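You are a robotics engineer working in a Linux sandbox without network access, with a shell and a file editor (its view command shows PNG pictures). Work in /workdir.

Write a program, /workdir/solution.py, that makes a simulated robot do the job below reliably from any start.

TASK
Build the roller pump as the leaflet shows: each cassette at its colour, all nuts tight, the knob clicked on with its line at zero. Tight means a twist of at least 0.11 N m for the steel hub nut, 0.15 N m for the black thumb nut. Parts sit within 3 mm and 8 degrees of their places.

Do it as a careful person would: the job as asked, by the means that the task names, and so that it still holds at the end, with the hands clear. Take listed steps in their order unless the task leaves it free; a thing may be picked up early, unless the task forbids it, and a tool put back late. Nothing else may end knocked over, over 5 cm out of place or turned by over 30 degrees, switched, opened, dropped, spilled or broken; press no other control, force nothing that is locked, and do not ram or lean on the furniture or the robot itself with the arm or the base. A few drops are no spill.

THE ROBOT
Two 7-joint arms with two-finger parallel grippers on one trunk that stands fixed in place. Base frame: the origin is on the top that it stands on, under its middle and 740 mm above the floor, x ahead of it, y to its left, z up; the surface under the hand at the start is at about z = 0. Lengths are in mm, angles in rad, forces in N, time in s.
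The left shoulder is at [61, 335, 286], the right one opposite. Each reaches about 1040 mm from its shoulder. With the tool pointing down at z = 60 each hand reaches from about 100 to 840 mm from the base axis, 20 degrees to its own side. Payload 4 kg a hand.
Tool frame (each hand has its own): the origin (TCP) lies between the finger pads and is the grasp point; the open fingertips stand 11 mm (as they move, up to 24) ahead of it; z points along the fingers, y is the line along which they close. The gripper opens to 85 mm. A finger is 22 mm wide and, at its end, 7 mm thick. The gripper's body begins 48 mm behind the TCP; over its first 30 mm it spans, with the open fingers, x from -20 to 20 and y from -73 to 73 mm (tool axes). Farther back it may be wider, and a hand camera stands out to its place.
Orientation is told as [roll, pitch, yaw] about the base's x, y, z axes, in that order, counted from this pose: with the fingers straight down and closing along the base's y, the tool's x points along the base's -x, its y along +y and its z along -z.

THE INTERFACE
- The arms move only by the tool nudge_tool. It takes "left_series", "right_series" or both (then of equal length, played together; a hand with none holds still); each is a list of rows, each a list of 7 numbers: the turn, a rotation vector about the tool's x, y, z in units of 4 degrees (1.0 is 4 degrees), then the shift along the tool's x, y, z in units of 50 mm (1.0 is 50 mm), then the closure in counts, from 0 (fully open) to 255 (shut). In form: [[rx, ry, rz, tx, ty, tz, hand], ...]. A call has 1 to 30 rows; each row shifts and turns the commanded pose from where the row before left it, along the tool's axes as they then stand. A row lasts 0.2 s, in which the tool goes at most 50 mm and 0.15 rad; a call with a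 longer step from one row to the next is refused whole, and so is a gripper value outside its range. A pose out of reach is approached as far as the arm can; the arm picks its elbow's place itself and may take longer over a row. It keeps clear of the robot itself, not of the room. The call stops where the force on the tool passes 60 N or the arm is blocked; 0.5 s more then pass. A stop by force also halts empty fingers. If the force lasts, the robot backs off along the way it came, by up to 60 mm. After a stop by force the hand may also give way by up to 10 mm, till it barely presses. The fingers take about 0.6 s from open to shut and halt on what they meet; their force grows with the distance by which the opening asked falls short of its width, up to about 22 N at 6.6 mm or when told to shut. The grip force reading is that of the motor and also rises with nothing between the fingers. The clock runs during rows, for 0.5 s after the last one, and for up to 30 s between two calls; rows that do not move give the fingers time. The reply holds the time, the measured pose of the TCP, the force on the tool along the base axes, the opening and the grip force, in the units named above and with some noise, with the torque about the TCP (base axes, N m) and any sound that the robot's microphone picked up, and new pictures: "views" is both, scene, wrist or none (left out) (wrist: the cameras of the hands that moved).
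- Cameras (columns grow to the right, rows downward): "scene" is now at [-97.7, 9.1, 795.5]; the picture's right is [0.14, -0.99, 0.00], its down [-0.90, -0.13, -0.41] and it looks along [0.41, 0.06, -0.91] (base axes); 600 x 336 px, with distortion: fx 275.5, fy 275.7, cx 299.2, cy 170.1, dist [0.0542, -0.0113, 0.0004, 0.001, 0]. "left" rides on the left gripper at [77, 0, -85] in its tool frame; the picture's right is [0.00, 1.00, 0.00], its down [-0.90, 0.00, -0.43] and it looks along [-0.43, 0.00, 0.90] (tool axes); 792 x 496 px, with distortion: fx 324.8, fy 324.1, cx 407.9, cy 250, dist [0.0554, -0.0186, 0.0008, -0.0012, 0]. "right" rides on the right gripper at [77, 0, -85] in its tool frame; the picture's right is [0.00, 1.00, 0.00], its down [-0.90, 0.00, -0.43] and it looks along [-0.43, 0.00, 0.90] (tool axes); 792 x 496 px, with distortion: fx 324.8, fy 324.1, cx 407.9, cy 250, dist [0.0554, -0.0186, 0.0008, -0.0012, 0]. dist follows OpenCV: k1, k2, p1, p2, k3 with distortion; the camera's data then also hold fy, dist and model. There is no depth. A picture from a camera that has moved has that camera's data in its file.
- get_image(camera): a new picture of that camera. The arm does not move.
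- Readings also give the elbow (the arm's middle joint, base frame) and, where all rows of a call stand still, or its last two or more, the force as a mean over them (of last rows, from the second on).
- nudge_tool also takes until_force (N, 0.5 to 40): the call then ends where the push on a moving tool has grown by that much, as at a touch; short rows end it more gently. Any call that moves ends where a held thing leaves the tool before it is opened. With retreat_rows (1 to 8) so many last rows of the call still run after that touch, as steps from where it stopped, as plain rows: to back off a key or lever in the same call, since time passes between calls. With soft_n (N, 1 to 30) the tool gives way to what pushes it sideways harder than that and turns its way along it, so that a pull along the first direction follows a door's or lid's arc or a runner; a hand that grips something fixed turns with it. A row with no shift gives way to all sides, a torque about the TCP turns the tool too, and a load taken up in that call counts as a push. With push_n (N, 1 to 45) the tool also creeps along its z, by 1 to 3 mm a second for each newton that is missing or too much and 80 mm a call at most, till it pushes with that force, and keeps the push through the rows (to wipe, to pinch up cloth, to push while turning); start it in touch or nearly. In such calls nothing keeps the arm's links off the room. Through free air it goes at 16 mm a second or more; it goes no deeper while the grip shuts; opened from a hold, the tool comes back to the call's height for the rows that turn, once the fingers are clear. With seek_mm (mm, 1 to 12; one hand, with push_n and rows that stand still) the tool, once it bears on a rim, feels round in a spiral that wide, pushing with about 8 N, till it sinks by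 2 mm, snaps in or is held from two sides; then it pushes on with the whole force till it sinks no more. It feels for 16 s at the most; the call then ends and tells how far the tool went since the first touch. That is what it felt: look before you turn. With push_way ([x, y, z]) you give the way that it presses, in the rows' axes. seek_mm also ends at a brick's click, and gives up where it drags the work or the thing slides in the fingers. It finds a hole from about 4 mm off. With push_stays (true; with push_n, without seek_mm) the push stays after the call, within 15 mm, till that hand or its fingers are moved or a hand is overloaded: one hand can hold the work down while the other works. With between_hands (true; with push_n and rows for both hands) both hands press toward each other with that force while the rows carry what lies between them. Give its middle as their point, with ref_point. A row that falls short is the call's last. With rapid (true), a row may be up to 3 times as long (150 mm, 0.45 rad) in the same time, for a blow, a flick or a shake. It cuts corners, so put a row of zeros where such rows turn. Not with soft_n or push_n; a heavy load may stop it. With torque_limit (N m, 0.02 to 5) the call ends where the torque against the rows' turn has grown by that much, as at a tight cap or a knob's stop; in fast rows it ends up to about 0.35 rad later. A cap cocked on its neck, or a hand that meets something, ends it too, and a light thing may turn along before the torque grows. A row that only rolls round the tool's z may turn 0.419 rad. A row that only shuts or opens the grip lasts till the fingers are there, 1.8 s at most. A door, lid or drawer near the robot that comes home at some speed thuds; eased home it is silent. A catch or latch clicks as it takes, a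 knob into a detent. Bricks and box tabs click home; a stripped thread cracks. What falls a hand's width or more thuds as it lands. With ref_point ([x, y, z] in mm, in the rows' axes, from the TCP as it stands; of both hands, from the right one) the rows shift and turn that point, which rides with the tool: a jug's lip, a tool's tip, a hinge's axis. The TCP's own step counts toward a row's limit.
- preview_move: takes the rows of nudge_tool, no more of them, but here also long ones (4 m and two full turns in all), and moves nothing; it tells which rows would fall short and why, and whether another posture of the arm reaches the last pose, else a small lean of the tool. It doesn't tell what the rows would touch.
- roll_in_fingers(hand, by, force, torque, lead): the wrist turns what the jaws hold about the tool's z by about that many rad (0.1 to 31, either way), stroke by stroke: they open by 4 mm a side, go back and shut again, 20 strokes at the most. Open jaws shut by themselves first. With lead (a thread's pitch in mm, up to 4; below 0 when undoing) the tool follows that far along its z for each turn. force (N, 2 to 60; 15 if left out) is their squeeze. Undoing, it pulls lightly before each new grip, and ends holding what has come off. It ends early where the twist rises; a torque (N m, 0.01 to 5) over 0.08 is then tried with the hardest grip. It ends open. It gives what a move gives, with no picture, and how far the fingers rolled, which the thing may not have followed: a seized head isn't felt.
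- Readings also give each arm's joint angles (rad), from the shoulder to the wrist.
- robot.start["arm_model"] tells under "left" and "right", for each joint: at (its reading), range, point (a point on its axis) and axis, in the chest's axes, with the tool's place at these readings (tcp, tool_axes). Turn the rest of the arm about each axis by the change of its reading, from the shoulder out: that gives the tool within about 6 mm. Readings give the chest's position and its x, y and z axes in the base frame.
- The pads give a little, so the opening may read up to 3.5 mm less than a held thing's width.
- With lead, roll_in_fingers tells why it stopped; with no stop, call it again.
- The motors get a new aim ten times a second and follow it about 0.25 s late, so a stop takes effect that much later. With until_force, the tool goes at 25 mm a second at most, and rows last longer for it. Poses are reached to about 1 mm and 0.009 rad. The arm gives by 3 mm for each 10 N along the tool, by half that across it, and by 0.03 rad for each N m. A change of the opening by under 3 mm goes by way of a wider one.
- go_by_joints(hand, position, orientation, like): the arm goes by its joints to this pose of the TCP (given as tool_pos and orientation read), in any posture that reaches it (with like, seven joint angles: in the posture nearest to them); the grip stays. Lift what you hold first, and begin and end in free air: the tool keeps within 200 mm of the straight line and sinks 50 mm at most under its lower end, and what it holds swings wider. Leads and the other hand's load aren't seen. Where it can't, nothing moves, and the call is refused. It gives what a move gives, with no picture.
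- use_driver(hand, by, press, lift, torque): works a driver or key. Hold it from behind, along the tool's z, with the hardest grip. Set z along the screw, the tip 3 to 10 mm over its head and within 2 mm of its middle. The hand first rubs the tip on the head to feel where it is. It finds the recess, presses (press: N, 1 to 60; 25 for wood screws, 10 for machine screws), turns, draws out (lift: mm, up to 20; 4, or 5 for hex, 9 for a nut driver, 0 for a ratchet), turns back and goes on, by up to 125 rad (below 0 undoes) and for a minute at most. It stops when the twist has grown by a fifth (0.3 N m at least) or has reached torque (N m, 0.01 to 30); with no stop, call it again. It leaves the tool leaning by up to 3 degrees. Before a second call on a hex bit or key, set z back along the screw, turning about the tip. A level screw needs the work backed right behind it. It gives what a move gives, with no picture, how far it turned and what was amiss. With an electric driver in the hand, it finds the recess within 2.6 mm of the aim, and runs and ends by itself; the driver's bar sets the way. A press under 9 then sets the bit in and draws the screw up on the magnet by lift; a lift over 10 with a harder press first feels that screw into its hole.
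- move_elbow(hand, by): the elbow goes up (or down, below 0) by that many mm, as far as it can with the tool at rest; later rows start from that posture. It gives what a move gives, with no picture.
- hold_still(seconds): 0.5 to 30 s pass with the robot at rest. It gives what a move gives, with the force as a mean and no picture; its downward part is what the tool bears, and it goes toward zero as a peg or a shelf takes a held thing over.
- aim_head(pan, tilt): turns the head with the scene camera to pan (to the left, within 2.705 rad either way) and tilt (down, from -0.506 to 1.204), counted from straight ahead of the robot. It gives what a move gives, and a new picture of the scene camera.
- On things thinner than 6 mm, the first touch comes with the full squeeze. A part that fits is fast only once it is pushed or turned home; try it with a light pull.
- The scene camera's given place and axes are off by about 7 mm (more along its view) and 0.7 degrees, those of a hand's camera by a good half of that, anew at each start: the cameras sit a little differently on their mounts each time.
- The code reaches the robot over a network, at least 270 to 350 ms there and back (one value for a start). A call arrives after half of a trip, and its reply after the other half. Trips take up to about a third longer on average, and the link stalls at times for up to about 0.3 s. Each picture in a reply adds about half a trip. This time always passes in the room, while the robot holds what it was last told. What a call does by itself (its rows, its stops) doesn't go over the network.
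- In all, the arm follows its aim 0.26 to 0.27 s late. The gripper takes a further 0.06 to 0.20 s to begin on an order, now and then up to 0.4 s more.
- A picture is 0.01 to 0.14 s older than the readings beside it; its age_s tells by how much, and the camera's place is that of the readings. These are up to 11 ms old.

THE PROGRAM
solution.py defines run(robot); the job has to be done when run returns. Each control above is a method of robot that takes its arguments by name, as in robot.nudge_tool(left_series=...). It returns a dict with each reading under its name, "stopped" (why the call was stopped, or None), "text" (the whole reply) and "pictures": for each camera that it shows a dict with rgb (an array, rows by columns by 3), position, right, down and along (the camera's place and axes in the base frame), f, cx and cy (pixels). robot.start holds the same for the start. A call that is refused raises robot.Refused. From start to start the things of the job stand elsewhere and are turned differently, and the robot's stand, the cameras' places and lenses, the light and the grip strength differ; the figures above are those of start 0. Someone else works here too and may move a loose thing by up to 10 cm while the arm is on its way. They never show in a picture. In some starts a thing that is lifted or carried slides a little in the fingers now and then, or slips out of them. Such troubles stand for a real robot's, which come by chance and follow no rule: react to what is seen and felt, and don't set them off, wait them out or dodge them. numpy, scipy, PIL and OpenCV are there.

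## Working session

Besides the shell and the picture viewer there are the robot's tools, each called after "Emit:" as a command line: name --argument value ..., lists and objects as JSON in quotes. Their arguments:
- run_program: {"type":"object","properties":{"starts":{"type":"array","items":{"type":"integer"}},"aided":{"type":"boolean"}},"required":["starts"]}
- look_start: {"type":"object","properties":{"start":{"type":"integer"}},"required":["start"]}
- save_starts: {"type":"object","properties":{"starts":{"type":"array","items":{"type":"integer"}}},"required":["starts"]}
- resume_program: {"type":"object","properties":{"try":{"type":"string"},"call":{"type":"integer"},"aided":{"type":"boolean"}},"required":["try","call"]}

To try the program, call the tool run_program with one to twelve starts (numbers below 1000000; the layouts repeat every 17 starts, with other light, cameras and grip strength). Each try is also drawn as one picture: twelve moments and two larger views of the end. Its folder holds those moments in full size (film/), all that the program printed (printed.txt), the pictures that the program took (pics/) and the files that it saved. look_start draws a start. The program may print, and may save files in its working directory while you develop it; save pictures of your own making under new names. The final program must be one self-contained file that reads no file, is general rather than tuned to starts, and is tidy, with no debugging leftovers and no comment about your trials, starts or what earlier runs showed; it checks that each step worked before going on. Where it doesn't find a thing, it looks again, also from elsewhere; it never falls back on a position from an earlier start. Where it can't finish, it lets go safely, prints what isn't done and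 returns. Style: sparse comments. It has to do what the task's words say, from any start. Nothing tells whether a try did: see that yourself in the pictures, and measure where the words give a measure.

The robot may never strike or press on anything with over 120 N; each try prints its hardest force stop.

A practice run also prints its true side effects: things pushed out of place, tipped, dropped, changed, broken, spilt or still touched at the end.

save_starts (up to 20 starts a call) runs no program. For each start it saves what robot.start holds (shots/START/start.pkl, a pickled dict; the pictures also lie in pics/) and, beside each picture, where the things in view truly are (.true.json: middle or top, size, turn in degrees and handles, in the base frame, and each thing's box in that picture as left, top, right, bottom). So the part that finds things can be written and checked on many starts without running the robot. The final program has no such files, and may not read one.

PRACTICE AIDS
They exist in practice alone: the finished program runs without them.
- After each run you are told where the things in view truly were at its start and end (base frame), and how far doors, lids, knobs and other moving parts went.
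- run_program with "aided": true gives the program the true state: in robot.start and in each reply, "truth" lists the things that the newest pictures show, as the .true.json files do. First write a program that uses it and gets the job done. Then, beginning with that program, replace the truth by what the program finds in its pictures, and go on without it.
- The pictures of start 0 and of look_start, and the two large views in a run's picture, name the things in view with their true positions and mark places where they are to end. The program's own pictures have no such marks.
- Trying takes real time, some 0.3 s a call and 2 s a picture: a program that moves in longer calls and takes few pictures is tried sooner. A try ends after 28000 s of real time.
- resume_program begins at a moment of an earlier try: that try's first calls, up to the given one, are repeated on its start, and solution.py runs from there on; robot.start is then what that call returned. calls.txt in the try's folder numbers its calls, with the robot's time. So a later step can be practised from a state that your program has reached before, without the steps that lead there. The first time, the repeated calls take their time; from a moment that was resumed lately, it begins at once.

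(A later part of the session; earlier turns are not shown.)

```bash
cd /workdir/dev; cat p2_parts.py; cat h1.py pv.py
```

```text
# ---------------------------------------------------------------- parts
# A part's origin is the middle of its underside; a cassette's lies under its stud hole.
# The drive's origin is on its deck at the centre shaft, with x toward the dial's zero.

DECK = 60.2
STUD_Y = 54.0
POST_TOP = 48.6
KNOB_AT = (-66.0, -48.0)
MARKS = [(x, y) for x in (-36.37, 32.63) for y in (61.6, -61.6)]
PINS = 21.2 * np.array([(1, 0), (0, 1), (-1, 0), (0, -1)])
SLOPE = turn([0, np.radians(29.5), 0]) @ UP
CASSETTE_PLAN = [(-28.5, -26), (12, -26), (12, 26), (-28.5, 26)]


def steps(low, high, gap):
    return np.linspace(low, high, int(np.ceil((high - low) / gap)) + 1)


def column(x, y, radius, low, high, gap=6.0):
    rings = [(z, radius) for z in steps(low, high, gap)] + [(high, r) for r in np.arange(radius - gap, 0, -gap)]
    return np.vstack([circle(x, y, z, r, gap=gap)[:, :3] for z, r in rings])


def block(xs, ys, zs, gap=6.0):
    grid = np.stack(np.meshgrid(*(steps(*span, gap) for span in (xs, ys, zs)), indexing='ij'), -1)
    shell = np.ones(grid.shape[:3], bool)
    shell[1:-1, 1:-1, 1:-1] = False
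    return grid[shell]


def facing(outline, eye):
    return outline[((eye - outline[:, :3]) * outline[:, 3:6]).sum(1) > 0]


def rotor_outline(eye):
    pins = [flanks(x, y, 11, 29, 2.42, eye, gap=1.0) for x, y in PINS]
    return np.vstack([circle(0, 0, 8, 28.05, gap=2.5), circle(0, 0, 27.5, 7.5, gap=0.8),
                      circle(0, 0, 27.5, 4.3, LIGHTER, gap=0.7), *pins])


def roller_outline(eye):
    return np.vstack([circle(0, 0, 17.8, 7.4, gap=0.6), circle(0, 0, 17.2, 2.8, LIGHTER, gap=0.8),
                      flanks(0, 0, 8, 16, 7.4, eye)])


def held_roller_outline(eye):
    return np.vstack([roller_outline(eye), facing(circle(0, 0, 0.2, 7.4, gap=0.5), eye)])


def filled_rotor_outline(eye, filled):
    """The rotor on its shaft, with rollers on some of its pins."""
    edges = [circle(0, 0, 27.5, 7.5, gap=1.2)]
    for (x, y), roller in zip(PINS, filled):
        edges.append(flanks(x, y, 27.5 if roller else 11, 29.5, 2.42, eye, gap=0.7))
        if roller:
            edges.append(circle(x, y, 26.6, 7.4, gap=1.0))
    return np.vstack(edges)


def plate_outline(eye):
    holes = [circle(x, y, 4.0, 2.9, gap=0.7) for x, y in PINS]
    return np.vstack([circle(0, 0, 4, 28.05), circle(0, 0, 13.8, 11.05), circle(0, 0, 13.9, 4.35, gap=1.0), *holes])


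def nut_outline(eye):
    return np.vstack([circle(0, 0, 13.7, 11.95, gap=0.8), circle(0, 0, 14, 3.2, LIGHTER, gap=0.6)])


def knob_outline(eye):
    return np.vstack([circle(0, 0, 17.7, 12, gap=0.9), rectangle(6.5, 0, 18, 5.2, 1.0, -LIGHTER, gap=0.5)])


def cassette_outline(eye):
    top, foot = (np.vstack([line((*a, z), (*b, z)) for a, b in zip(CASSETTE_PLAN, CASSETTE_PLAN[1:])]) for z in (36, 0))
    return np.vstack([top, facing(foot, eye), circle(-54, 0, 36, 35.5, span=(-0.72, 0.72)),
                      circle(0, 0, 36, 3.7, LIGHTER, gap=0.6)])


def guard_outline(eye):
    """Of a clear sheet, the edges that bound it in the picture."""
    def rim(z):
        holes = [circle(x, 0, z, r) * [1, 1, 1, -1, -1, -1, 1, 1, 1, 1, 1, 1] for x, r in
                 ((0, 15), (-STUD_Y, 4), (STUD_Y, 4))]
        return np.vstack([rectangle(0, 0, z, 68, 25), *holes])
    top, foot = rim(6), rim(0)
    near = ((eye - top[:, :3]) * top[:, 3:6]).sum(1) > 0
    return np.vstack([top[~near], foot[near]])


def turned_solid(cylinders, *marks):
    """The outline, from any side, of upright cylinders (x, y, radius, low, high) with marks on their ends."""
    rims = np.vstack([*marks, *(circle(x, y, z, r, gap=0.5 + r / 20) for x, y, r, *ends in cylinders for z in ends)])

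    def outline(eye):
        edges = np.vstack([rims, *(flanks(x, y, low + 0.5, high, r, eye, gap=1.0) for x, y, r, low, high in cylinders)])
        rays, shown = edges[:, :3] - eye + 1e-9, np.ones(len(edges), bool)
        for x, y, radius, low, high in cylinders:
            ends = np.sort(([low + 0.2, high - 0.2] - eye[2]) / rays[:, 2:], axis=1)
            nearest = -rays[:, :2] @ (eye[:2] - [x, y]) / (rays[:, :2] ** 2).sum(1)
            t = np.clip(nearest, ends[:, 0], np.minimum(ends[:, 1], 1))
            passing = np.linalg.norm(eye[:2] - [x, y] + t[:, None] * rays[:, :2], axis=1)
            shown &= (ends[:, 0] > 1) | (passing > radius - 0.2)
        return edges[shown]
    return outline


def bores(radius, *heights, places=((0, 0),)):
    return np.vstack([circle(x, y, z, radius, gap=0.65) for x, y in places for z in heights])


CASSETTE_EDGES = np.vstack([
    *(line((*a, z), (*b, z)) for a, b in zip(CASSETTE_PLAN, CASSETTE_PLAN[1:]) for z in (0, 36)),
    *(circle(-54, 0, z, 35.5, span=(-0.72, 0.72)) for z in (0, 36)),
    *(edge_rows(np.linspace((*c, 1), (*c, 35), 24), [*np.sign(c), 0], UP, ANY) for c in CASSETTE_PLAN),
    bores(3.7, 0, 36), bores(3, 0, places=((0, -16), (0, 16)))])


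def cassette_solid(eye):
    boxes = [(Pose([-3.3, 0, 18]), [15, 25.7, 17.7]), *((Pose([-22, y, 18]), [5, 2, 17.7]) for y in (-23.7, 23.7))]
    return CASSETTE_EDGES[~hidden(eye, CASSETTE_EDGES[:, :3], boxes)]


MARK_OUTLINE = np.vstack([rectangle(x, y, 0, 3.6, 10.7, [1, 0, 0] if y > 0 else [0, 0, 1], 1.0) for x, y in MARKS])


# Tint against the table; its spread; height, radius and added half length of the face that shows it;
# the least match of the outline that counts as the part.
LOOKS = {'blue cassette': ([-0.45, -0.3, 0.44], [0.35, 0.2, 0.17], (30, 24, 0), 0.52),
         'orange cassette': ([-0.4, 0.58, -0.6], [0.35, 0.18, 0.24], (30, 24, 0), 0.52),
         'plate': ([-1.0, 1.1, -0.2], [0.45, 0.35, 0.15], (4, 25, 0), 0.45),
         'guard': ([-0.36, -0.025, 0.0], [0.18, 0.035, 0.03], (6, 25, 45), 0.45),
         'rotor': ([-0.1, 0.055, -0.05], [0.4, 0.035, 0.035], (8, 25, 0), 0.27),
         'knob': ([-0.67, -0.26, -0.27], [0.25, 0.1, 0.1], (18, 11, 0), 0.42),
         'thumb nut': ([-0.9, 0.04, -0.03], [0.25, 0.07, 0.07], (14, 11, 0), 0.48),
         'roller': ([0.2, 0.065, -0.07], [0.18, 0.04, 0.04], (16, 6.5, 0), 0.42),
         'hub nut': ([0.0, 0.06, -0.06], [0.4, 0.035, 0.035], (14, 11, 0), 0.36)}


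ENDS, ACROSS, AROUND = (0, np.pi), (np.pi / 2, -np.pi / 2), np.radians(np.arange(0, 360, 15))
NOTHING = np.zeros((0, 3))


class Grip:
    """Jaws across width at x, their tips this high over the part's underside, at these turns."""

    def __init__(self, width, tips, turns=AROUND, x=0.0):
        self.width, self.tips, self.turns, self.x = width, tips, turns, x

    def tool(self, turned, lean=0.0):
        """The tool's pose in the part's frame."""
        axes = attitude(turned) @ turn([0, lean, 0])
        height = self.tips + 7 * np.cos(lean) + 11 * abs(np.sin(lean))
        return Pose([self.x, 0, height], axes).backed(tip_reach(self.width) - 7)

    def flush(self, turned, lean, body):
        """A low, leaning pose in which the pads end short of the part's far side."""
        tool = self.tool(turned, lean).raised(1.5 - self.tips)
        ahead = np.sign(lean) * attitude(turned)[:, 0]
        corner = tool.out([11 * np.sign(lean), 0, tip_reach(self.width)])
        return Pose(tool.pos - np.clip(corner @ ahead - (body @ ahead).max() + 2, 0, 7) * ahead, tool.axes)


class Shape:
    """What a part looks like and takes up as it rests on a level surface.

    outline serves to place it, solid to tell how it lies; period is the turn after
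    which it looks the same, 0 for a round one.
    """
    yaws = [0.0]

    def __init__(self, upright, outline, solid, body, period):
        self.upright, self.outline, self.solid, self.body, self.period = upright, outline, solid, body, period
        self.height, self.middle = body[:, 2].max(), (body.min(0) + body.max(0)) / 2
        self.radius = np.linalg.norm(body[:, :2], axis=1).max()
        self.top = outline(1e4 * UP)[::6, :3]

    def landing(self, turned, about=(0, -1, 0)):
        """Its pose on the table once it has been turned by that much about a level axis."""
        axes = turn(np.multiply(turned, about))
        return Pose(-(self.body @ axes[2]).min() * UP, axes)


class Kind(Shape):
    """A part that stands upright; waist is the width and the span of height at which it is widest."""

    def __init__(self, name, outline, solid, body, period, grips, waist, tipped, rest=0.0):
        super().__init__(self, outline, solid, body, period)
        self.name, self.grips, self.waist, self.rest = name, grips, waist, rest
        self.colour, self.spread, (self.face_z, self.face_radius, self.face_length), self.sure = LOOKS[name]
        self.face = circle(0, 0, self.face_z, (0.8 if self.face_length else 0.55) * self.face_radius)[:, :3]
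        self.lies = [self, *(Lie(self, *way) for way in tipped)]

    def coloured(self, tint):
        """How well a tint fits the part, in the light or in some thing's shade."""
        lit, shaded = (likeness(tint + [shade, 0, 0], self.colour, self.spread) for shade in (0, 0.4))
        return np.maximum(lit, 0.5 * shaded)


class Lie(Shape):
    """A part that has tipped over about y; rightings are the turns back after which it comes to rest better."""
    sure = 0.22

    def __init__(self, kind, tilt, spin, rightings):
        axes = turn([0, np.radians(tilt), 0]) @ about_z(np.radians(spin))
        middle = axes @ kind.middle
        inner = Pose([-middle[0], -middle[1], -(kind.body @ axes[2]).min()], axes)

        def solid(eye):
            edges = kind.solid(inner.into(eye))
            return np.hstack([inner.out(edges[:, :3]), edges[:, 3:6] @ axes.T, edges[:, 6:9] @ axes.T, edges[:, 9:]])

        super().__init__(kind, solid, solid, inner.out(kind.body), TAU)
        self.name, self.face, self.rightings = kind.name, inner.out(kind.face), np.radians(rightings)
        self.width, low, high = kind.waist
        self.waist = inner.out(steps(low, high, 1)[:, None] * UP)
        x, _, z = self.waist.mean(0)
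        self.grips = [Grip(self.width, max(1.5, z - 9), ACROSS if spin == 90 else ENDS, x)]
        for turned in AROUND[2:12:2]:
            width = np.ptp(self.body @ about_z(turned)[:, 1])
            self.grips += [Grip(width, max(1.5, self.height / 2 - 9), (turned, turned + np.pi))] * bool(width < 68)
        self.grips = [grip for grip in self.grips if self.spares(grip.tool(grip.turns[0]), grip.width)]
        if tilt == 180 and kind.solid is not cassette_solid:
            self.period, self.yaws = kind.period % TAU, AROUND

    def spares(self, tool, width):
        """Whether the hand can close at this pose with only its pads on the part."""
        return all(clearance(tool.backed(back), width + 6, self.body) > 0.5 for back in (0, 15, 30))

    @cached_property
    def righting_grasps(self):
        """Ways to take it and put it down turned, as (worth, the tool in its frame, the turn)."""
        ways, pads = [], [0, 0, tip_reach(self.width) - 12]
        spots = list(product(np.arange(1.5, self.height, 3), self.waist[:, 0].mean() + np.arange(-20, 21, 2)))
        for turned, lean in product(ENDS, np.radians(range(-72, 73, 9))):
            tools = [Grip(self.width, tips, x=x).tool(turned, lean) for tips, x in spots]
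            held = [(np.abs(tool.into(self.waist) - pads) < 11.5)[:, ::2].all(1) for tool in tools]
            options = [(min(12, pad.sum()) - 0.2 * abs(tool.into(self.waist[pad])[:, 0].mean()) - 2 * rank, tool, by)
                       for tool, pad in zip(tools, held) if pad.sum() > min(4, len(pad) - 2)
                       for rank, by in enumerate(self.rightings)]
            for worth, tool, by in sorted(options, key=lambda option: -option[0]):
                if (all(clearance(pose, self.width, NOTHING) > 10 for pose in (self.landing(by) * tool, tool))
                        and self.spares(tool, self.width)):
                    ways.append((worth, tool, by))
                    break
        return ways


NUT_SOLID = turned_solid([(0, 0, 7, 0, 5), (0, 0, 12.1, 5, 14)], bores(3.3, 0, 14))
NUT_BODY = np.vstack([column(0, 0, 7, 0, 5), column(0, 0, 12.3, 5, 14)])
NUT_LIES = [(42, 0, (42, 32)), (90, 0, (90, 80, 70)), (180, 0, (90, 84, 78))]
CASSETTE_BODY = np.vstack([block((-28.5, 12), (-26, 26), (0, 36)), block((-39, -28), (26, 46), (14, 22)),
                           block((-39, -28), (-46, -26), (14, 22))])
HUB_NUT, THUMB_NUT = (Kind(name, nut_outline, NUT_SOLID, NUT_BODY, 0, [Grip(24, 3)], (24, 5, 14), NUT_LIES)
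                      for name in ('hub nut', 'thumb nut'))
BLUE, ORANGE = (Kind(colour + ' cassette', cassette_outline, cassette_solid, CASSETTE_BODY, TAU,
                     [Grip(52, 14, ENDS, -3), Grip(32, 23, ACROSS, -4)], (52, 0, 36),
                     [(90, 0, (90, 80, 70)), (180, 0, (90, 80, 70))]) for colour in ('blue', 'orange'))
ROTOR = Kind('rotor', rotor_outline,
             turned_solid([(0, 0, 28, 0, 8), (0, 0, 7.5, 8, 27.5), *((x, y, 2.42, 8, 31) for x, y in PINS)],
                          bores(4.3, 27.5), rectangle(0, 0, 0, 4.3, 4.3, gap=0.7)),
             np.vstack([column(0, 0, 28, 0, 8), column(0, 0, 7.5, 8, 27.5),
                        *(column(x, y, 2.5, 8, 32) for x, y in PINS)]),
             TAU / 4, [Grip(56, 1.5, np.radians([a + d for a in (45, 135, 225, 315) for d in (-15, 0, 15)]))],
             (56, 0, 8), [(101, 0, (101, 85, 70)), (115, 45, (100, 85, 70)), (180, 0, (100, 85, 70))])
ROLLER = Kind('roller', roller_outline, turned_solid([(0, 0, 7.4, 0, 18)], bores(3.2, 0, 18)),
              column(0, 0, 7.4, 0, 18), 0, [Grip(14.7, 5)], (14.7, 0, 18), [(90, 0, (90, 80, 70))])
PLATE = Kind('plate', plate_outline,
             turned_solid([(0, 0, 28, 0, 4), (0, 0, 11, 4, 14)], bores(4.3, 0, 14), bores(2.9, 0, 4, places=PINS)),
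             np.vstack([column(0, 0, 28, 0, 4), column(0, 0, 11, 4, 14)]),
             TAU / 4, [Grip(22, 6.8)], (56, 0, 4), [(180, 0, (116, 110, 105))])
KNOB = Kind('knob', knob_outline, turned_solid([(0, 0, 12.9, 0, 17.5)], bores(3.5, 0)), column(0, 0, 13, 0, 18),
            TAU, [Grip(26, 4)], (26, 0, 17), [(90, 0, (90, 77, 65)), (180, 0, (90, 80, 70))])
GUARD = Kind('guard', guard_outline, guard_outline, block((-68, 68), (-25, 25), (0, 6)), np.pi,
             [Grip(50, -2, ENDS), *(Grip(50, 1.3, ENDS, x) for x in (0, -20, 20, -40, 40, -55, 55))],
             (50, 0, 6), [], rest=13)
KINDS = [BLUE, ORANGE, PLATE, GUARD, ROTOR, KNOB, THUMB_NUT, ROLLER, HUB_NUT]
LOOK_ALIKES = [THUMB_NUT, ROLLER, HUB_NUT]

DRIVE_BODY = np.vstack([block((-92, 58), (-80, 80), (-DECK, 0), 8), column(0, 0, 4, 0, POST_TOP),
                        column(0, STUD_Y, 3, 0, POST_TOP), column(0, -STUD_Y, 3, 0, POST_TOP),
                        column(*KNOB_AT, 3, 0, 14)])
REST_BODY = np.vstack([block((-42, 42), (-22, 22), (0, 3)),
                       *(block((x, x + 9), (-22, 22), (0, 13)) for x in (-42, 33))])
TRUNK_BODY = np.vstack([column(0, 0, 52, 0, 45, 10), block((-100, 82), (-26, 26), (85, 124), 10),
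                        block((-80, 15), (-24, 24), (45, 700), 16)])


def leaflet_body():
    """A board that leans back on a base plate and a prop; the origin is the middle of its foot."""
    body = np.vstack([block((-2, 12), (-214, 214), (0, 268), 10), block((12, 192), (-136, 136), (0, 268), 14),
                      block((0, 192), (-212, 212), (3, 3), 7)])
    body[:, 0] += (1 - body[:, 0] / 192) * body[:, 2] * SLOPE[0] / SLOPE[2]
    return body


def walls(table):
    """Where walls may stand: behind the table, and a little way from its ends."""
    (near, right), (far, left) = table + [[0, -50], [0, 50]]
    sides = [((far, far), (right, left)), ((near, far), (right, right)), ((near, far), (left, left))]
    return np.vstack([block(xs, ys, (0, 800), 25) for xs, ys in sides])


LEAFLET_BODY = leaflet_body()
LEAFLET_OUTLINE = np.vstack([line((2, 200, 1), (2, -200, 1), gap=4), *(
    edge_rows([0, s * 210.5, 0] + np.outer(steps(6, 160, 2), SLOPE), [0, s, 0], SLOPE, ANY) for s in (1, -1))])
UNSEEN_BODY = block((100, 700), (-600, 600), (265, 265), 30)


class Part:
    def __init__(self, kind, pose):
        self.kind, self.pose = kind, pose

    @property
    def points(self):
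        return self.pose.out(self.kind.body)


class Seat:
    """Where a part goes on the drive, and how far over that it first meets its post."""

    def __init__(self, kind, x, y, z, yaw, entry, torque=None):
        self.kind, self.pose, self.entry, self.torque = kind, Pose.level(x, y, z, yaw), entry, torque
        self.filled = False


def leaflet_steps():
    return [[Seat(ROTOR, 0, 0, 0.6, 0, POST_TOP - 0.6)],
            [Seat(ROLLER, x, y, 9.4, 0, 23.4) for x, y in PINS],
            [Seat(PLATE, 0, 0, 28.2, 0, POST_TOP - 28.2)],
            [Seat(HUB_NUT, 0, 0, 42.2, 0, POST_TOP - 42.2, torque=0.17)],
            [Seat(BLUE, 0, STUD_Y, 0, np.pi / 2, POST_TOP), Seat(ORANGE, 0, -STUD_Y, 0, -np.pi / 2, POST_TOP)],
            [Seat(GUARD, 0, 0, 36, np.pi / 2, 19)],
            [Seat(THUMB_NUT, 0, y, 42, 0, POST_TOP - 42, torque=0.22) for y in (STUD_Y, -STUD_Y)],
            [Seat(KNOB, *KNOB_AT, 1, 0, 13)]]

from pv import *
def rough_scores(view, kind, blur, outlines, turns, middles):
    sides, edges = outlines
    size = blur * view.lens[0, 0] / norm(view.eye.pos - middles.mean(0))
    cues = np.dstack([view.ridges * (1 + size / 1.2), kind.coloured(view.tint)]) * view.clear[..., None]
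    cues = cv2.GaussianBlur(cues.astype(np.float32), (0, 0), size)
    axes, middles = view.eye.axes.T @ turns, view.eye.into(middles)[:, None]
    edges = edges[(-middles @ axes @ sides.T)[:, 0].argmax(1)]
    points, along = (edges[..., k:k + 3] @ axes.transpose(0, 2, 1) for k in (0, 6))
    uv = view.pixels(middles + points)
    dx, dy = np.moveaxis(view.pixels(middles + points + along) - uv, -1, 0)
    seen = view.sample(uv, cues)
    ridges = (seen[..., 0] * (dy * dy - dx * dx) - seen[..., 1] * 2 * dx * dy) / (dx * dx + dy * dy + 1e-9)
    inside = view.sample(uv[:, ::2] * 0.75 + 0.25 * view.pixels(middles), cues)[..., 2]
    return ridges.mean(1) + CW * inside.mean(1)
CW=0.3
def tumble(views, kind, spot, reach, ceiling, seed=0, N=25000, rounds=4):
    rng = np.random.default_rng(seed)
    sides = Rotation.random(150, random_state=rng).apply(UP)
    solids = [kind.solid(kind.middle + 230 * side) for side in sides]
    edges = np.array([s[np.linspace(0, len(s) - 1, 40).astype(int)] for s in solids])
    edges[..., :3] -= kind.middle
    hull = kind.body[::3] - kind.middle
    def rate(turns, places, blur):
        middles = places - (turns[:, 2] @ hull.T).min(1, keepdims=True) * UP
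        return sum(rough_scores(view, kind, blur, (sides, edges), turns, middles) for view in views), middles
    blur = 2 + kind.radius / 12
    low, high = np.array([spot[0] - reach, spot[1] - reach, 0]), np.array([spot[0] + reach, spot[1] + reach, ceiling])
    T, P = [], []
    for _ in range(rounds):
        turns, places = Rotation.random(N, random_state=rng).as_matrix(), rng.uniform(low, high, (N, 3))
        keep = np.argsort(-rate(turns, places, blur)[0])[:2000 // rounds]
        T.append(turns[keep]); P.append(places[keep])
    turns, places = np.concatenate(T), np.concatenate(P)
    while len(turns) > 12:
        count = len(turns); kids = min(60, 25000 // count)
        jolt = rng.normal(0, 0.7 * blur, (kids, count, 6)) * rng.uniform(0.2, 1.3, (kids, count, 1)); jolt[0] = 0
        turns = (turns @ turn((jolt[..., :3] / np.ptp(hull, axis=0)[[[1, 2], [0, 2], [0, 1]],].max(1) * 2).reshape(-1, 3)).reshape(kids, count, 3, 3)).reshape(-1, 3, 3)
        places = np.clip(places + jolt[..., 3:], low - [10, 10, 0], high + [10, 10, 0]).reshape(-1, 3)
        scores, middles = rate(turns, places, blur)
        best = scores.reshape(kids, count).argmax(0) * count + np.arange(count)
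        best = best[np.argsort(-scores[best])[:int(0.6 * count)]]
        turns, places, middles, blur = turns[best], places[best], middles[best], max(0.7, 0.8 * blur)
    return [Pose(m - t @ kind.middle, t) for t, m in zip(turns, middles)]
def any_pose(views, kind, spot, screens, reach, ceiling, seed=0, **k):
    poses = [fit_level(views, kind.solid, pose, screens, 3, (4, 3, 2, 1.5), 3)[0] for pose in tumble(views, kind, spot, reach, ceiling, seed, **k)]
    sc = [match(views, kind.solid, [p], screens)[0] for p in poses]
    return poses[np.argmax(sc)], np.array(sc)
if __name__=='__main__':
    ims=[]
    view,drive,ns=folder_views('../runs/034_start229')
    for pair in ((328,332),(391,393),(459,461),(475,477)):
        t=time.time(); vs=[view(n) for n in pair]; p,sc=any_pose(vs,ORANGE,np.array([290,-465,0.]),[],30,0); print(pair,p.out(ORANGE.middle),p.axes[2],sc,'%.1f'%(time.time()-t)); ims.append(overlay(vs[0],Part(ORANGE,p)))
    view,drive,ns=folder_views('../runs/034_start235')
    for pair in ((365,367),(369,371),(360,362),(365,367,369)):
        t=time.time(); vs=[view(n) for n in pair]; p,sc=any_pose(vs,GUARD,np.array([314,-130,DECK]),[],35,120); print(pair,p.out(GUARD.middle),p.axes[2],sc,'%.1f'%(time.time()-t)); ims.append(overlay(vs[1],Part(GUARD,p),95))
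    mont(ims,4,1)
"""Views from the pics folder of a try without a log; the cameras are calibrated anew."""
from data import *
import json,time,os
exec(src('p0_head.py','p1_vision.py','p2_parts.py','p3_arm.py','p4_search.py','p5_plan.py','p6_job.py','dev_truth.py'))
np.set_printoptions(precision=2,suppress=True,linewidth=200); cv2.setNumThreads(1)
def dbg(*a): pass
def folder_views(d):
    cams={h:Camera() for h in ('left','right')}; files={int(f.split('/')[-1][:3]):f for f in sorted(glob.glob(d+'/pics/*.json')) if 'true' not in f and 'scene' not in f}
    files.pop(0,None)
    def view(n,width=85):
        f=files[n]; j=json.load(open(f)); h=f.split('_')[-1][:-5]
        R=np.array([j['right'],j['down'],j['along']]).T@CAM_AXES.T; R=Rotation.from_matrix(R).as_matrix()
        j['rgb']=cv2.imread(f[:-5]+'.png')[:,:,::-1]
        r={'pictures':{h:j},h+'_width':width,h+'_tool_pos':np.array(j['position'])-R@CAM_AT,h+'_orientation':Rotation.from_matrix(R@FLIP).as_euler('xyz')}
        return View(r,h,cams[h])
    cache='/tmp/cal_%s.pkl'%d.split('/')[-1]
    if not os.path.exists(cache):
        first=[view(n) for n in sorted(files)[:16]]; far=[v for v in first[:7] if v.tool.pos[2]>280]; near=[v for v in first if 140<v.tool.pos[2]<165][:6]
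        drive=find_drive(far); x=np.zeros(15)
        def pose_in(x,v): return (v.tool*camera_mount(x[3:9] if v.camera is cams['left'] else x[9:])).inverse()*drive*Pose.level(x[0],x[1],0,x[2])
        for vs,roll,re in ((near,.002,[24,16,14,8,4,2,2]),(near+far,.01,[9,6,4,3,2,2])):
            x,share=fit_outline(vs,lambda e:MARK_OUTLINE,pose_in,np.zeros(15),[5,5,.03,*[6,6,6,.01,.01,roll]*2],re,x)
        p=drive*Pose.level(x[0],x[1],0,x[2]); print('cal',len(near),x,share,p.pos); pickle.dump((x,p.pos,p.axes),open(cache,'wb'))
    x,pos,axes=pickle.load(open(cache,'rb'))
    cams['left'].mount,cams['right'].mount=camera_mount(x[3:9]),camera_mount(x[9:])
    return view,Pose(pos,axes),sorted(files)
def overlay(v,part,half=70,size=320,at=None):
    im,M=crop(v,part.pose.out(part.kind.middle) if at is None else at,half,size); im=np.ascontiguousarray(im.clip(0,255).astype(np.uint8))
    for u in v.project(part.pose.out(part.kind.solid(part.pose.into(v.eye.pos))[::2,:3])):
        cv2.circle(im,tuple(int(a) for a in np.clip(np.round(M@[*u,1]),0,size-1)),1,(255,255,0),-1)
    return im
if __name__=='__main__':
    view,drive,ns=folder_views('../runs/034_start229')
    for pair in ((328,332),(377,379),(391,393),(446,448),(459,461),(473,475),(475,477)):
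        vs=[view(n) for n in pair]; p,e,c=identify(vs,ORANGE,np.array([280,-472,0.]),[],17); print(pair,ORANGE.lies.index(p.kind),p.pose.pos,e,c,[v.eye.pos.round() for v in vs])
    view,drive,ns=folder_views('../runs/034_start235')
    for pair in ((365,367),(369,371),(360,362)):
        vs=[view(n) for n in pair]; p,e,c=identify(vs,GUARD,np.array([298,-148,DECK]),[],17); print(pair,p.pose.pos,p.pose.axes[2],e,c,[v.eye.pos.round() for v in vs])
```

```bash
cd /workdir/dev; cat p3_arm.py p4_search.py
```

```text
# ---------------------------------------------------------------- arms

class Trouble(Exception):
    """A step did not work, and may be tried again."""


class Stuck(Exception):
    """The job cannot go on."""


class Linkage:
    """An arm's joints, and how its controller moves them."""
    SWING, SLIGHT_SWING = 110.0, 50.0

    def __init__(self, model, chest):
        self.zero, self.hinges, self.limits = (np.array(model[key]) for key in ('at', 'axis', 'range'))
        self.pivots = np.add(chest, [*model['point'], model['tcp']])
        self.tool_axes = np.transpose(model['tool_axes'])

    def place(self, joints):
        """The places of the joints, the tool's pose, and how that changes with each joint."""
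        turns = np.array(list(accumulate(turn(self.hinges * (joints - self.zero)[:, None]), np.matmul)))
        links, axes = (np.einsum('ijk,ik->ij', turns, v) for v in (np.diff(self.pivots, axis=0), self.hinges))
        points = np.cumsum([self.pivots[0], *links], 0)
        rates = np.hstack([np.cross(axes, points[7] - points[:7]) / 1000, axes]).T
        return points, Pose(points[7], turns[-1] @ self.tool_axes), rates

    def swing(self, joints):
        """How far the elbow stands to the side of the line from shoulder to wrist."""
        points = self.place(joints)[0][:, :2]
        (x, y), (u, v) = points[[3, 5]] - points[0]
        return abs(x * v - y * u) / np.hypot(u, v)

    def follow(self, joints, pose):
        for share in (0.5, *[1] * 8):
            _, tool, rates = self.place(joints)
            miss = np.r_[(pose.pos - tool.pos) / 1000, turn_of(pose.axes @ tool.axes.T)]
            step = share * rates.T @ np.linalg.solve(rates @ rates.T + 1e-5 * np.eye(6), miss)
            joints = joints + step / max(1, np.abs(step).max() / 0.25)
            if share == 1 and np.abs(step).max() < 0.15:
                break
        return joints

    def elbow_lifted(self, joints):
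        for _ in range(15):
            if self.swing(joints) < self.SLIGHT_SWING:
                break
            idle = 0.1 * np.linalg.svd(self.place(joints)[2])[2][-1]
            joints = max(joints + idle, joints - idle, key=lambda other: self.place(other)[0][3, 2])
        return joints

    def foresee(self, joints, poses):
        """The joints at each pose, and whether the elbow has to be lifted before it."""
        for pose in poses:
            ahead = self.follow(joints, pose)
            swung = self.swing(ahead) > self.SWING
            joints = self.follow(self.elbow_lifted(joints), pose) if swung else ahead
            yield joints, swung

    def strain(self, joints, room):
        """0 for an easy posture, over 1 with a joint at its end, over 2 with a link too near the room."""
        shoulder, elbow, wrist = self.place(joints)[0][1:6:2]
        links = np.vstack([np.linspace(shoulder, elbow, 7)[3:], np.linspace(elbow, wrist, 7)[1:]])
        spare = min((joints - self.limits[:, 0]).min(), (self.limits[:, 1] - joints).min())
        wound = np.abs(joints[::2]) - [2.5, 2.1, 2.1, 2.7]
        return max(0.0, 0.03 - joints[1], wound.max(), (spare < 0.01) * min(1.9, 1.1 - spare),
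                   (70 - room.query(links)[0].min()) / 9)


class Arm:
    def __init__(self, robot, name):
        self.robot, self.name = robot, name
        self.side = 1 if name == 'left' else -1
        start = robot.start
        self.linkage = Linkage(start['arm_model'][name], start['chest position'])
        self.shoulder = np.array([*self.linkage.pivots[0, :2], self.linkage.pivots[1, 2]])
        self.camera = Camera()
        self.closure, self.load, self.heard = 0, None, ''
        self.note(start)
        self.parking = self.at(0, 470, 400, 150)
        self.column = np.vstack([column(*self.shoulder[:2], 47, 0, 210, 10),
                                 column(*self.shoulder[:2], 62, 220, 345, 14)])
        self.easy_joints = np.array([0, 0.38, 0, 1.09, 0, 1.67, -0.52 * self.side])

    @property
    def parked(self):
        return norm(self.pose.pos - self.parking.pos) < 15

    @property
    def flipped(self):
        """Whether the wrist is turned the wrong way round."""
        return self.joints[5] < 0 and abs(self.joints[4]) > 1.6

    @property
    def wound(self):
        """Whether the shoulder or the wrist is."""
        return self.joints[1] < -0.1 or abs(self.joints[2]) > 1.9 or self.flipped

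    @property
    def haven(self):
        """The parking place, with the roll that it has now if the wrist is flipped."""
        return self.at(0, 470, 400, np.degrees(self.twist(self.pose))) if self.flipped else self.parking

    def parked_links(self):
        joints = self.linkage.place(self.joints if self.parked else self.easy_joints)[0][1::2]
        spine = np.vstack([np.linspace(a, b, 16) for a, b in zip(joints, joints[1:])])
        return (spine[:, None] + 46 * np.vstack([np.eye(3), -np.eye(3), CORNERS / np.sqrt(3)])).reshape(-1, 3)

    def note(self, reply):
        self.reply = reply
        self.pose = tool_pose(reply, self.name)
        self.width = reply[self.name + '_width']
        self.force = np.array(reply.get(self.name + '_mean force', reply[self.name + '_force']))
        self.joints = np.array(reply[self.name + '_joint angles'])
        self.heard += f" {reply.get('heard') or ''}".rstrip()
        return reply

    def azimuth(self, pose):
        x, y, _ = pose.backed(WRIST).pos - self.shoulder
        return np.arctan2(y, x)

    def twist(self, pose):
        """The wrist's roll at a pose: pi is the middle of its range, 0 and two pi its ends."""
        return (self.azimuth(pose) - yaw_and_lean(pose.axes)[0]) % TAU

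    def bends(self, pose):
        """How far the upper arm leans outward at a pose with the elbow up, and how far the wrist is bent."""
        reach = pose.backed(WRIST).pos - self.shoulder
        distance = min(max(norm(reach), 150), 730)
        lean = (np.arctan2(norm(reach[:2]), reach[2])
                - np.arccos((UPPER_ARM ** 2 + distance ** 2 - FOREARM ** 2) / (2 * UPPER_ARM * distance)))
        forearm = reach - UPPER_ARM * about_z(self.azimuth(pose)) @ [np.sin(lean), 0, np.cos(lean)]
        return lean, np.arccos(np.clip(forearm @ pose.axes[:, 2] / norm(forearm), -1, 1))

    def spare_reach(self, pose):
        distance = norm(pose.backed(WRIST).pos - self.shoulder)
        return min(distance - 250, 718 - distance, 200 * (1.95 - self.bends(pose)[1]))

    def at(self, azimuth, radius, z, twist):
        """An upright pose round the arm's own base; angles in degrees."""
        x, y, _ = self.shoulder + about_z(np.radians(azimuth)) @ [radius, 0, 0]
        return Pose([x, y, z], attitude(np.radians(azimuth - twist)))

    def track(self, stops, step=45.0):
        """Poses a row apart along straight legs, with the wrist kept off its ends."""
        here = self.pose
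        felt = np.pi if self.flipped else np.pi + self.side * self.joints[6]
        twist = felt + wrap(self.twist(here) - felt)
        poses = []
        for stop in stops:
            goal = self.twist(stop)
            if norm(turn_of(here.axes.T @ stop.axes)) < 0.2 and norm(stop.pos - here.pos) < 150:
                goal = twist + wrap(goal - twist)
            leans = [yaw_and_lean(p.axes)[1] for p in (here, stop)]

            def between(t):
                pose = Pose(here.pos + t * (stop.pos - here.pos), attitude(0, leans[0] + t * (leans[1] - leans[0])))
                return Pose(pose.pos, pose.axes @ about_z(twist + t * (goal - twist) - self.azimuth(pose)))

            count = max(1, int(np.ceil(norm(stop.pos - here.pos) / step)))
            while True:
                leg = [between(t) for t in np.linspace(0, 1, count + 1)]
                worst = max(norm(turn_of(a.axes.T @ b.axes)) for a, b in zip(leg, leg[1:]))
                if worst <= 0.145 or count > 150:
                    break
                count = int(count * worst / 0.14) + 1
            poses += leg[1:]
            here, twist = stop, goal
        return poses

    def suppose(self, stops):
        """For a copy of the arm: takes it as moved through the stops, and gives its joints on the way."""
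        postures = [self.joints, *(joints for joints, _ in self.linkage.foresee(self.joints, self.track(stops)))]
        self.pose, self.joints = [self.pose, *stops][-1], postures[-1]
        return postures

    def rows(self, poses):
        return [[*(turn_of(a.axes.T @ b.axes) / np.radians(4)).tolist(), *(a.into(b.pos) / 50).tolist(), self.closure]
                for a, b in zip([self.pose] + poses, poses)]

    def still(self, count=1):
        return [[0.0] * 6 + [self.closure]] * count

    def play(self, rows, **options):
        for first in range(0, len(rows), 30):
            reply = self.note(self.robot.nudge_tool(**{self.name + '_series': rows[first:first + 30]}, **options))
            if reply['stopped']:
                break
        return reply['stopped']

    def calm_rows(self, poses):
        """How many poses can be run through in one go; near the wrist's end the elbow is hard to foresee."""
        for count, (joints, swung) in enumerate(self.linkage.foresee(self.joints, poses[:30])):
            if swung or (count >= 6 and abs(joints[6]) > 2.7):
                return count
        return min(30, len(poses))

    def move(self, *stops, step=45.0):
        """Goes through the stops, and halts to lift the elbow wherever that would swing out."""
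        poses = self.track(stops, step)
        while poses:
            count = self.calm_rows(poses)
            if not count:
                self.lift_elbow()
                count = max(1, self.calm_rows(poses))
            stopped, aim = self.play(self.rows(poses[:count])), poses[count - 1]
            if stopped:
                raise Trouble(f'the {self.name} hand was stopped: {stopped}')
            if norm(self.pose.pos - aim.pos) > 12 or norm(turn_of(self.pose.axes.T @ aim.axes)) > 0.15:
                raise Trouble(f'the {self.name} hand fell short of its aim')
            poses = poses[count:]

    def lift_elbow(self):
        self.note(self.robot.move_elbow(hand=self.name, by=100))

    def unwind(self):
        yaw = float(yaw_and_lean(self.parking.axes)[0])
        with suppress(self.robot.Refused):
            self.note(self.robot.go_by_joints(hand=self.name, position=self.parking.pos.tolist(),
                                              orientation=[0, 0, yaw], like=self.easy_joints.tolist()))

    def feel(self, goal, force, step=4.0):
        """Goes toward goal and tells whether it touched something."""
        return bool(self.play(self.rows(self.track([goal], step)), until_force=force))

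    def settle(self, goal, within=0.5, tries=4):
        for _ in range(tries):
            miss = self.pose.into(goal.pos)
            if norm(miss * [1, 1, 0.4]) < within and norm(turn_of(self.pose.axes.T @ goal.axes)) < 0.008:
                break
            self.move(goal)

    def aim_jaws(self, width):
        self.closure = float(np.clip(round((85 - width) * 3), 0, 255))

    def jaws(self, width):
        self.aim_jaws(width)
        self.play(self.still())

    def look(self):
        self.play(self.still(), views='wrist')
        return View(self.reply, self.name, self.camera)


# ---------------------------------------------------------------- finding things

def fit_level(views, outline, pose, screens=(), spread=3.0, reaches=(5, 3, 2, 1.5), loose=0.001):
    """Shifts and turns a pose until the outline lies on the edges; also gives the share that does.

    Its height and tilt change only as far as loose allows.
    """
    def moved(x):
        return Pose(pose.pos + x[:3], turn(x[3:]) @ pose.axes)

    def unscreened(eye):
        edges = outline(eye)
        return edges[~hidden(pose.out(eye), pose.out(edges[:, :3]), screens)]

    x, share = fit_outline(views, unscreened, lambda x, view: view.eye.inverse() * moved(x), np.zeros(6),
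                           [spread, spread, loose, loose / 40, loose / 40, spread / 30], reaches)
    return moved(x), share


class Load:
    """A part between the fingers, and its pose in the tool frame."""

    def __init__(self, part, view):
        self.kind, self.width = part.kind, view.width
        self.pad = np.array([0, 0, tip_reach(view.width) - 7])
        self.pose = self.fit(view, view.tool.inverse() * part.pose, [1.5, 1.5, 0.1, 0.002, 0.05])[0]
        self.shown, share = self.refit(view, self.pose)
        dbg('held', self.pose.pos, self.shown.pos - self.pose.pos, np.degrees(turn_of(self.shown.axes @ self.pose.axes.T)), share)  #D
        if share > 0.7 and self.apart(self.shown, self.pose) > 2:
            self.pose = self.shown

    def shifted(self, pose, x):
        """After shifts, a swing between the pads and a turn about the part's own axis."""
        swing = turn([0, x[3], 0])
        return Pose(self.pad + x[:3] + swing @ (pose.pos - self.pad), swing @ pose.axes @ about_z(x[4]))

    def fit(self, view, pose, spread, first=None):
        outline = held_roller_outline if self.kind is ROLLER else self.kind.outline
        x, share = fit_outline([view], outline, lambda x, _: view.camera.mount.inverse() * self.shifted(pose, x),
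                               np.zeros(5), spread, (5, 3, 2, 1.5, 1.5), first)
        return self.shifted(pose, x), share

    def refit(self, view, pose):
        spread = [0.5, 0.5, 3, 0.1, 0.05]
        best = self.fit(view, pose, spread)
        for first in np.vstack([sign * np.diag([0, 0, 3, 0.1, 0.2])[2:] for sign in (1, -1, 2, -2)]):
            if best[1] < 0.9:
                other = self.fit(view, pose, spread, first)
                best = other if other[1] > best[1] + 0.08 else best
        return best

    def apart(self, one, two):
        """How far two poses differ, in units of what matters."""
        angle = norm(turn_of(one.axes @ two.axes.T))
        return max(norm(one.pos - two.pos) / 0.75, angle / max(0.03, 0.4 / self.kind.radius))

    def follow(self, view):
        """Takes account of a slide in the fingers; gives 'steady', 'slid' or 'unclear'."""
        now, share = self.refit(view, self.shown)
        dbg('in hand', now.pos - self.shown.pos, np.degrees(turn_of(now.axes @ self.shown.axes.T)), share)  #D
        if share < 0.45:
            return 'unclear'
        if self.apart(now, self.shown) < 1:
            return 'steady'
        self.pose, self.shown = now * self.shown.inverse() * self.pose, now
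        return 'slid'


def level_grid(middle, half, cell):
    xs, ys = (m + cell * np.arange(-np.ceil(h / cell), np.ceil(h / cell) + 1) for m, h in zip(middle, half))
    return np.stack(np.meshgrid(xs, ys, [0.0], indexing='ij'), -1)[:, :, 0]


class Chart:
    """The table as a grid, and how well each view sees its cells."""

    def __init__(self, views, screens, corners, cell=2.5):
        self.views, self.screens, self.cell = views, screens, cell
        self.grid = level_grid(np.mean(corners, 0), np.ptp(corners, axis=0) / 2, cell)
        coarse = self.grid[::2, ::2] + 10 * UP
        self.weights = []
        for view in views:
            away = np.linalg.norm(coarse - view.eye.pos, axis=-1)
            shown = view.shows(coarse, screens) & (away < 720)
            weight = (shown * np.minimum(1, (380 / away) ** 3)).astype(np.float32)
            self.weights.append(cv2.resize(weight, self.grid.shape[1::-1]))
        self.seen = sum(self.weights, np.zeros(self.grid.shape[:2], np.float32))

    def tints(self, z):
        for view, weight in zip(self.views, self.weights):
            if weight.any():
                yield view.sample(view.project(self.grid + z * UP), view.tint), weight

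    def bare(self):
        """How much each cell looks like bare table in the view that shows it so most."""
        bare = 0 * self.seen
        for tint, weight in self.tints(0):
            table = likeness(tint, 0, [0.5, 0.04, 0.04]).astype(np.float32)
            bare = np.maximum(bare, cv2.blur(table, (3, 3)) * (weight > 0.1))
        return bare

    def spots(self, kind):
        """The places that have most of a part's colour, the best first."""
        like = 0 * self.seen
        for tint, weight in self.tints(kind.face_z + kind.rest):
            like += weight * kind.coloured(tint) / (self.seen + 0.03)
        radius, score = kind.face_radius, 0 * self.seen
        half = 1.5 * radius + 9 + kind.face_length
        for yaw in np.arange(0, np.pi, 0.15) if kind.face_length else [0]:
            x, y, _ = np.moveaxis(level_grid((0, 0), (half, half), self.cell) @ about_z(yaw), -1, 0)
            away = np.hypot(np.maximum(np.abs(x) - kind.face_length, 0), y)
            face, around = away <= radius, (away > radius + 3) & (away <= 1.5 * radius + 9)
            score = np.maximum(score, cv2.filter2D(like, -1, face / face.sum() - 0.8 * around / around.sum()))
        while score.max() > 0.08:
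            spot = self.grid[np.unravel_index(score.argmax(), score.shape)]
            yield spot
            score[np.linalg.norm(self.grid - spot, axis=-1) < 1.2 * radius + 5] = 0

    def best_views(self, kind, spot):
        worth = [view.shows(spot + kind.top, self.screens).mean() ** 2 / norm(view.eye.pos - spot)
                 for view in self.views]
        return [self.views[i] for i in np.argsort(worth)[::-1][:3] if worth[i] > 0.4 * max(worth)]


def match(views, outline, poses, screens=(), shifts=np.zeros((1, 3))):
    """How well an outline lies on edges at the best of these poses and shifts, and that pose."""
    best = -1.0, None
    for pose in poses:
        total, count = np.zeros(len(shifts)), 8
        for view in views:
            edges = outline(pose.into(view.eye.pos))[::2]
            edges = edges[view.shows(pose.out(edges[:, :3]), screens)]
            if len(edges):
                uv, normal = edge_pixels(view, view.eye.inverse() * pose, edges)
                middle = pose.out(edges[:, :3].mean(0))
                ridges = view.sample(uv + (view.project(middle + shifts) - view.project(middle))[:, None], view.ridges)
                nx, ny = normal.T
                total += ridges[..., 0] @ (nx * nx - ny * ny) + ridges[..., 1] @ (2 * nx * ny)
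                count += len(edges)
        if total.max() / count > best[0]:
            best = total.max() / count, Pose(pose.pos + shifts[total.argmax()], pose.axes)
    return best


def in_the_way(screens, views, spot, reach):
    return [box for box in screens if any(hidden(v.eye.pos, spot + CORNERS * reach, [box]).any() for v in views)]


def pixel_size(views, spot):
    return min(norm(view.eye.pos - spot) for view in views) / views[0].lens[0, 0]


def colour_match(views, shape, pose, screens):
    face = pose.out(shape.face)
    tints = [view.sample(view.project(face), view.tint)[view.shows(face, screens)] for view in views]
    return max((shape.upright.coloured(np.median(tint, 0)) for tint in tints if len(tint) > 4), default=0.0)


def locate(views, shape, guess, screens, reach):
    """A part's pose near a guess, how well its edges match, and how well its colour does."""
    screens, pixel = in_the_way(screens, views, guess.pos, shape.radius + reach), pixel_size(views, guess.pos)
    turns = wrap(np.arange(0, shape.period or 0.01, np.radians(7.5 if pixel > 1 else 5)), shape.period or TAU)
    poses = [Pose(guess.pos, about_z(t) @ guess.axes) for t in turns if shape is shape.upright or abs(t) < 0.3]
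    shifts = level_grid((0, 0), (reach, reach), 1.3 * pixel).reshape(-1, 3)
    pose = match(views, shape.outline, poses, screens, shifts)[1]
    pose = fit_level(views, shape.outline, pose, screens, reaches=(3, 2, 1.5))[0]
    return pose, match(views, shape.outline, [pose], screens)[0], colour_match(views, shape, pose, screens)


def search(chart, kind, count):
    """Poses of the upright parts of a kind that show at the best spots of their colour."""
    for spot in islice(chart.spots(kind), count):
        guess = Pose(spot + kind.rest * UP)
        views = chart.best_views(kind, guess.pos)
        if views:
            pose, edges, colour = locate(views, kind, guess, chart.screens, 0.6 * kind.face_radius)
            if edges > kind.sure and colour > 0.3:
                yield pose


def fit_leaning(views, kind, pose, screens):
    """Poses of a sheet that lies on the table, on its rest, or aslant between the two."""
    slants = [kind.landing(0.3, about_z(angle)[0]) for angle in AROUND[::3]]
    for start in [Pose([0, 0, 0]), Pose(kind.rest * UP), *slants]:
        found = fit_level(views, kind.solid, pose * start, screens, 8, (14, 10, 7, 5, 3, 2, 1.5), 6)[0]
        if found.axes[2, 2] > 0.997:
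            on_rest = found.pos[2] - pose.pos[2] > kind.rest / 2
            found = Pose.level(*found.pos[:2], pose.pos[2] + kind.rest * on_rest, found.yaw)
        yield found


def identify(views, kind, spot, screens, reach):
    """The part, upright or tipped over, that fits best near a spot, and how well its edges and its colour match.

    Edges with bare table all round them count for more.
    """
    screens, pixel = in_the_way(screens, views, spot, kind.radius + reach), pixel_size(views, spot)
    shifts = level_grid((0, 0), (reach, reach), 1.3 * pixel).reshape(-1, 3)
    step = np.clip(2.5 * pixel / kind.radius, 0.07, 0.26)
    parts = []
    for lie in kind.lies:
        poses = [Pose.level(*spot, yaw).raised(kind.rest / 2) for yaw in np.arange(0, lie.period or 0.01, step)]
        pose = match(views, lie.solid, poses, screens, shifts)[1].raised(-kind.rest / 2)
        fits = (fit_leaning(views, kind, pose, screens) if kind.rest
                else fit_level(views, lie.solid, pose, screens, reaches=(3, 2, 1.5))[:1])
        parts += [Part(lie, fit) for fit in fits]
    scores = np.array([match(views, part.kind.solid, [part.pose], screens)[0] for part in parts])
    sizes = [sum(len(part.kind.solid(part.pose.into(view.eye.pos))) for view in views) for part in parts]
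    best = np.argmax((scores - min(0.25, 0.6 * scores.max())) * sizes)
    part = parts[best]
    ring = part.pose.out(circle(0, 0, 0, part.kind.radius + 16, gap=6)[:, :3])
    alone = max(likeness(view.sample(view.project(ring), view.tint), 0, [0.5, 0.04, 0.04]).mean() for view in views)
    return part, scores[best] + 0.1 * alone ** 4, colour_match(views, part.kind, part.pose, screens)


def deck_marks(view, kind):
    """Middles of the patches of a cassette's colour that have the size of the drive's marks."""
    mask = (likeness(view.tint, kind.colour, 1.5 * np.array(kind.spread)) * view.clear > 0.25).astype(np.uint8)
    found = []
    for contour in cv2.findContours(mask, cv2.RETR_EXTERNAL, cv2.CHAIN_APPROX_NONE)[0]:
        middle, sides, _ = cv2.minAreaRect(view.on_level(contour, DECK)[:, :2].astype(np.float32))
        if 3 < min(sides) < 12 and 14 < max(sides) < 27:
            found.append(middle)
    return np.reshape(found, (-1, 2))


def find_drive(views):
    """The drive's rough pose from three or four of its marks in one view, or None."""
    best = 2.4, None
    for view in views:
        blue, orange = deck_marks(view, BLUE), deck_marks(view, ORANGE)
        for b, o, x in ((b, o, x) for b in blue for o in orange for x, _ in MARKS[::2]):
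            pose = Pose.level(*(b + o) / 2, DECK, np.arctan2(o[0] - b[0], b[1] - o[1])) * Pose([-x, 0, 0])
            misses = [np.linalg.norm((blue if m[1] > 0 else orange) - pose.out([*m, 0])[:2], axis=1).min()
                      for m in MARKS]
            score = np.exp(-(np.array(misses) / 7) ** 2).sum()
            best = max(best, (score, pose), key=lambda option: option[0])
    return best[1]


def find_table(views, screens):
    """Two opposite corners of the table top, as far as it shows."""
    chart = Chart(views, screens, [(-100, -1000), (1000, 1000)], 5)
    score = (chart.bare() - 0.6) * (chart.seen > 0.1) - 0.02

    def span(sums):
        totals = np.r_[0, np.cumsum(sums)]
        end = np.argmax(totals - np.minimum.accumulate(totals))
        return slice(np.argmin(totals[:end + 1]), end + 1)

    ys = slice(None)
    for _ in range(2):
        xs = span(np.maximum(score[:, ys], -0.3).sum(1))
        ys = span(score[xs].sum(0))
    return chart.grid[xs, ys][[0, -1], [0, -1], :2]


def find_leaflet(chart):
    """The leaflet's pose from the patch of table that its foot takes, or None; and whether its edges confirm it."""
    free = ((chart.bare() - 0.45) * (chart.seen > 0.1)).astype(np.float32)[::2, ::2]
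    cells = level_grid((0, 0), (270, 270), 2 * chart.cell)
    best = 0.3, None
    for yaw in np.radians(np.arange(-60, 61, 1.5)):
        x, y, _ = np.moveaxis(np.abs(cells @ about_z(yaw) - [30, 0, 0]), -1, 0)
        ahead = (cells @ about_z(yaw))[..., 0] < 30
        inside, around = (x < 30) & (y < 210), (x < np.where(ahead, 55, 30)) & (y < 250)
        ends = around & (y >= 210)
        front = around & ~inside & ~ends
        kernel = 0.6 * front / front.sum() + 0.4 * ends / ends.sum() - inside / inside.sum()
        score = cv2.filter2D(free, -1, kernel.astype(np.float32), borderType=cv2.BORDER_CONSTANT)
        i, j = np.unravel_index(score.argmax(), score.shape)
        best = max(best, (score[i, j], Pose(chart.grid[2 * i, 2 * j], about_z(yaw))), key=lambda option: option[0])
    dbg('leaflet score', best[0])  #D
    rough = best[1]
    if not rough:
        return None, False
    poses = [rough * Pose.level(0, 0, 0, yaw) for yaw in steps(-0.05, 0.05, 0.005)]
    shifts = level_grid((0, 0), (12, 35), 1).reshape(-1, 3) @ rough.axes.T
    edges, pose = match(chart.views, lambda eye: LEAFLET_OUTLINE, poses, chart.screens, shifts)
    dbg('leaflet edges', edges, rough.into(pose.pos))  #D
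    return (pose, True) if edges > 0.42 else (rough, False)
```

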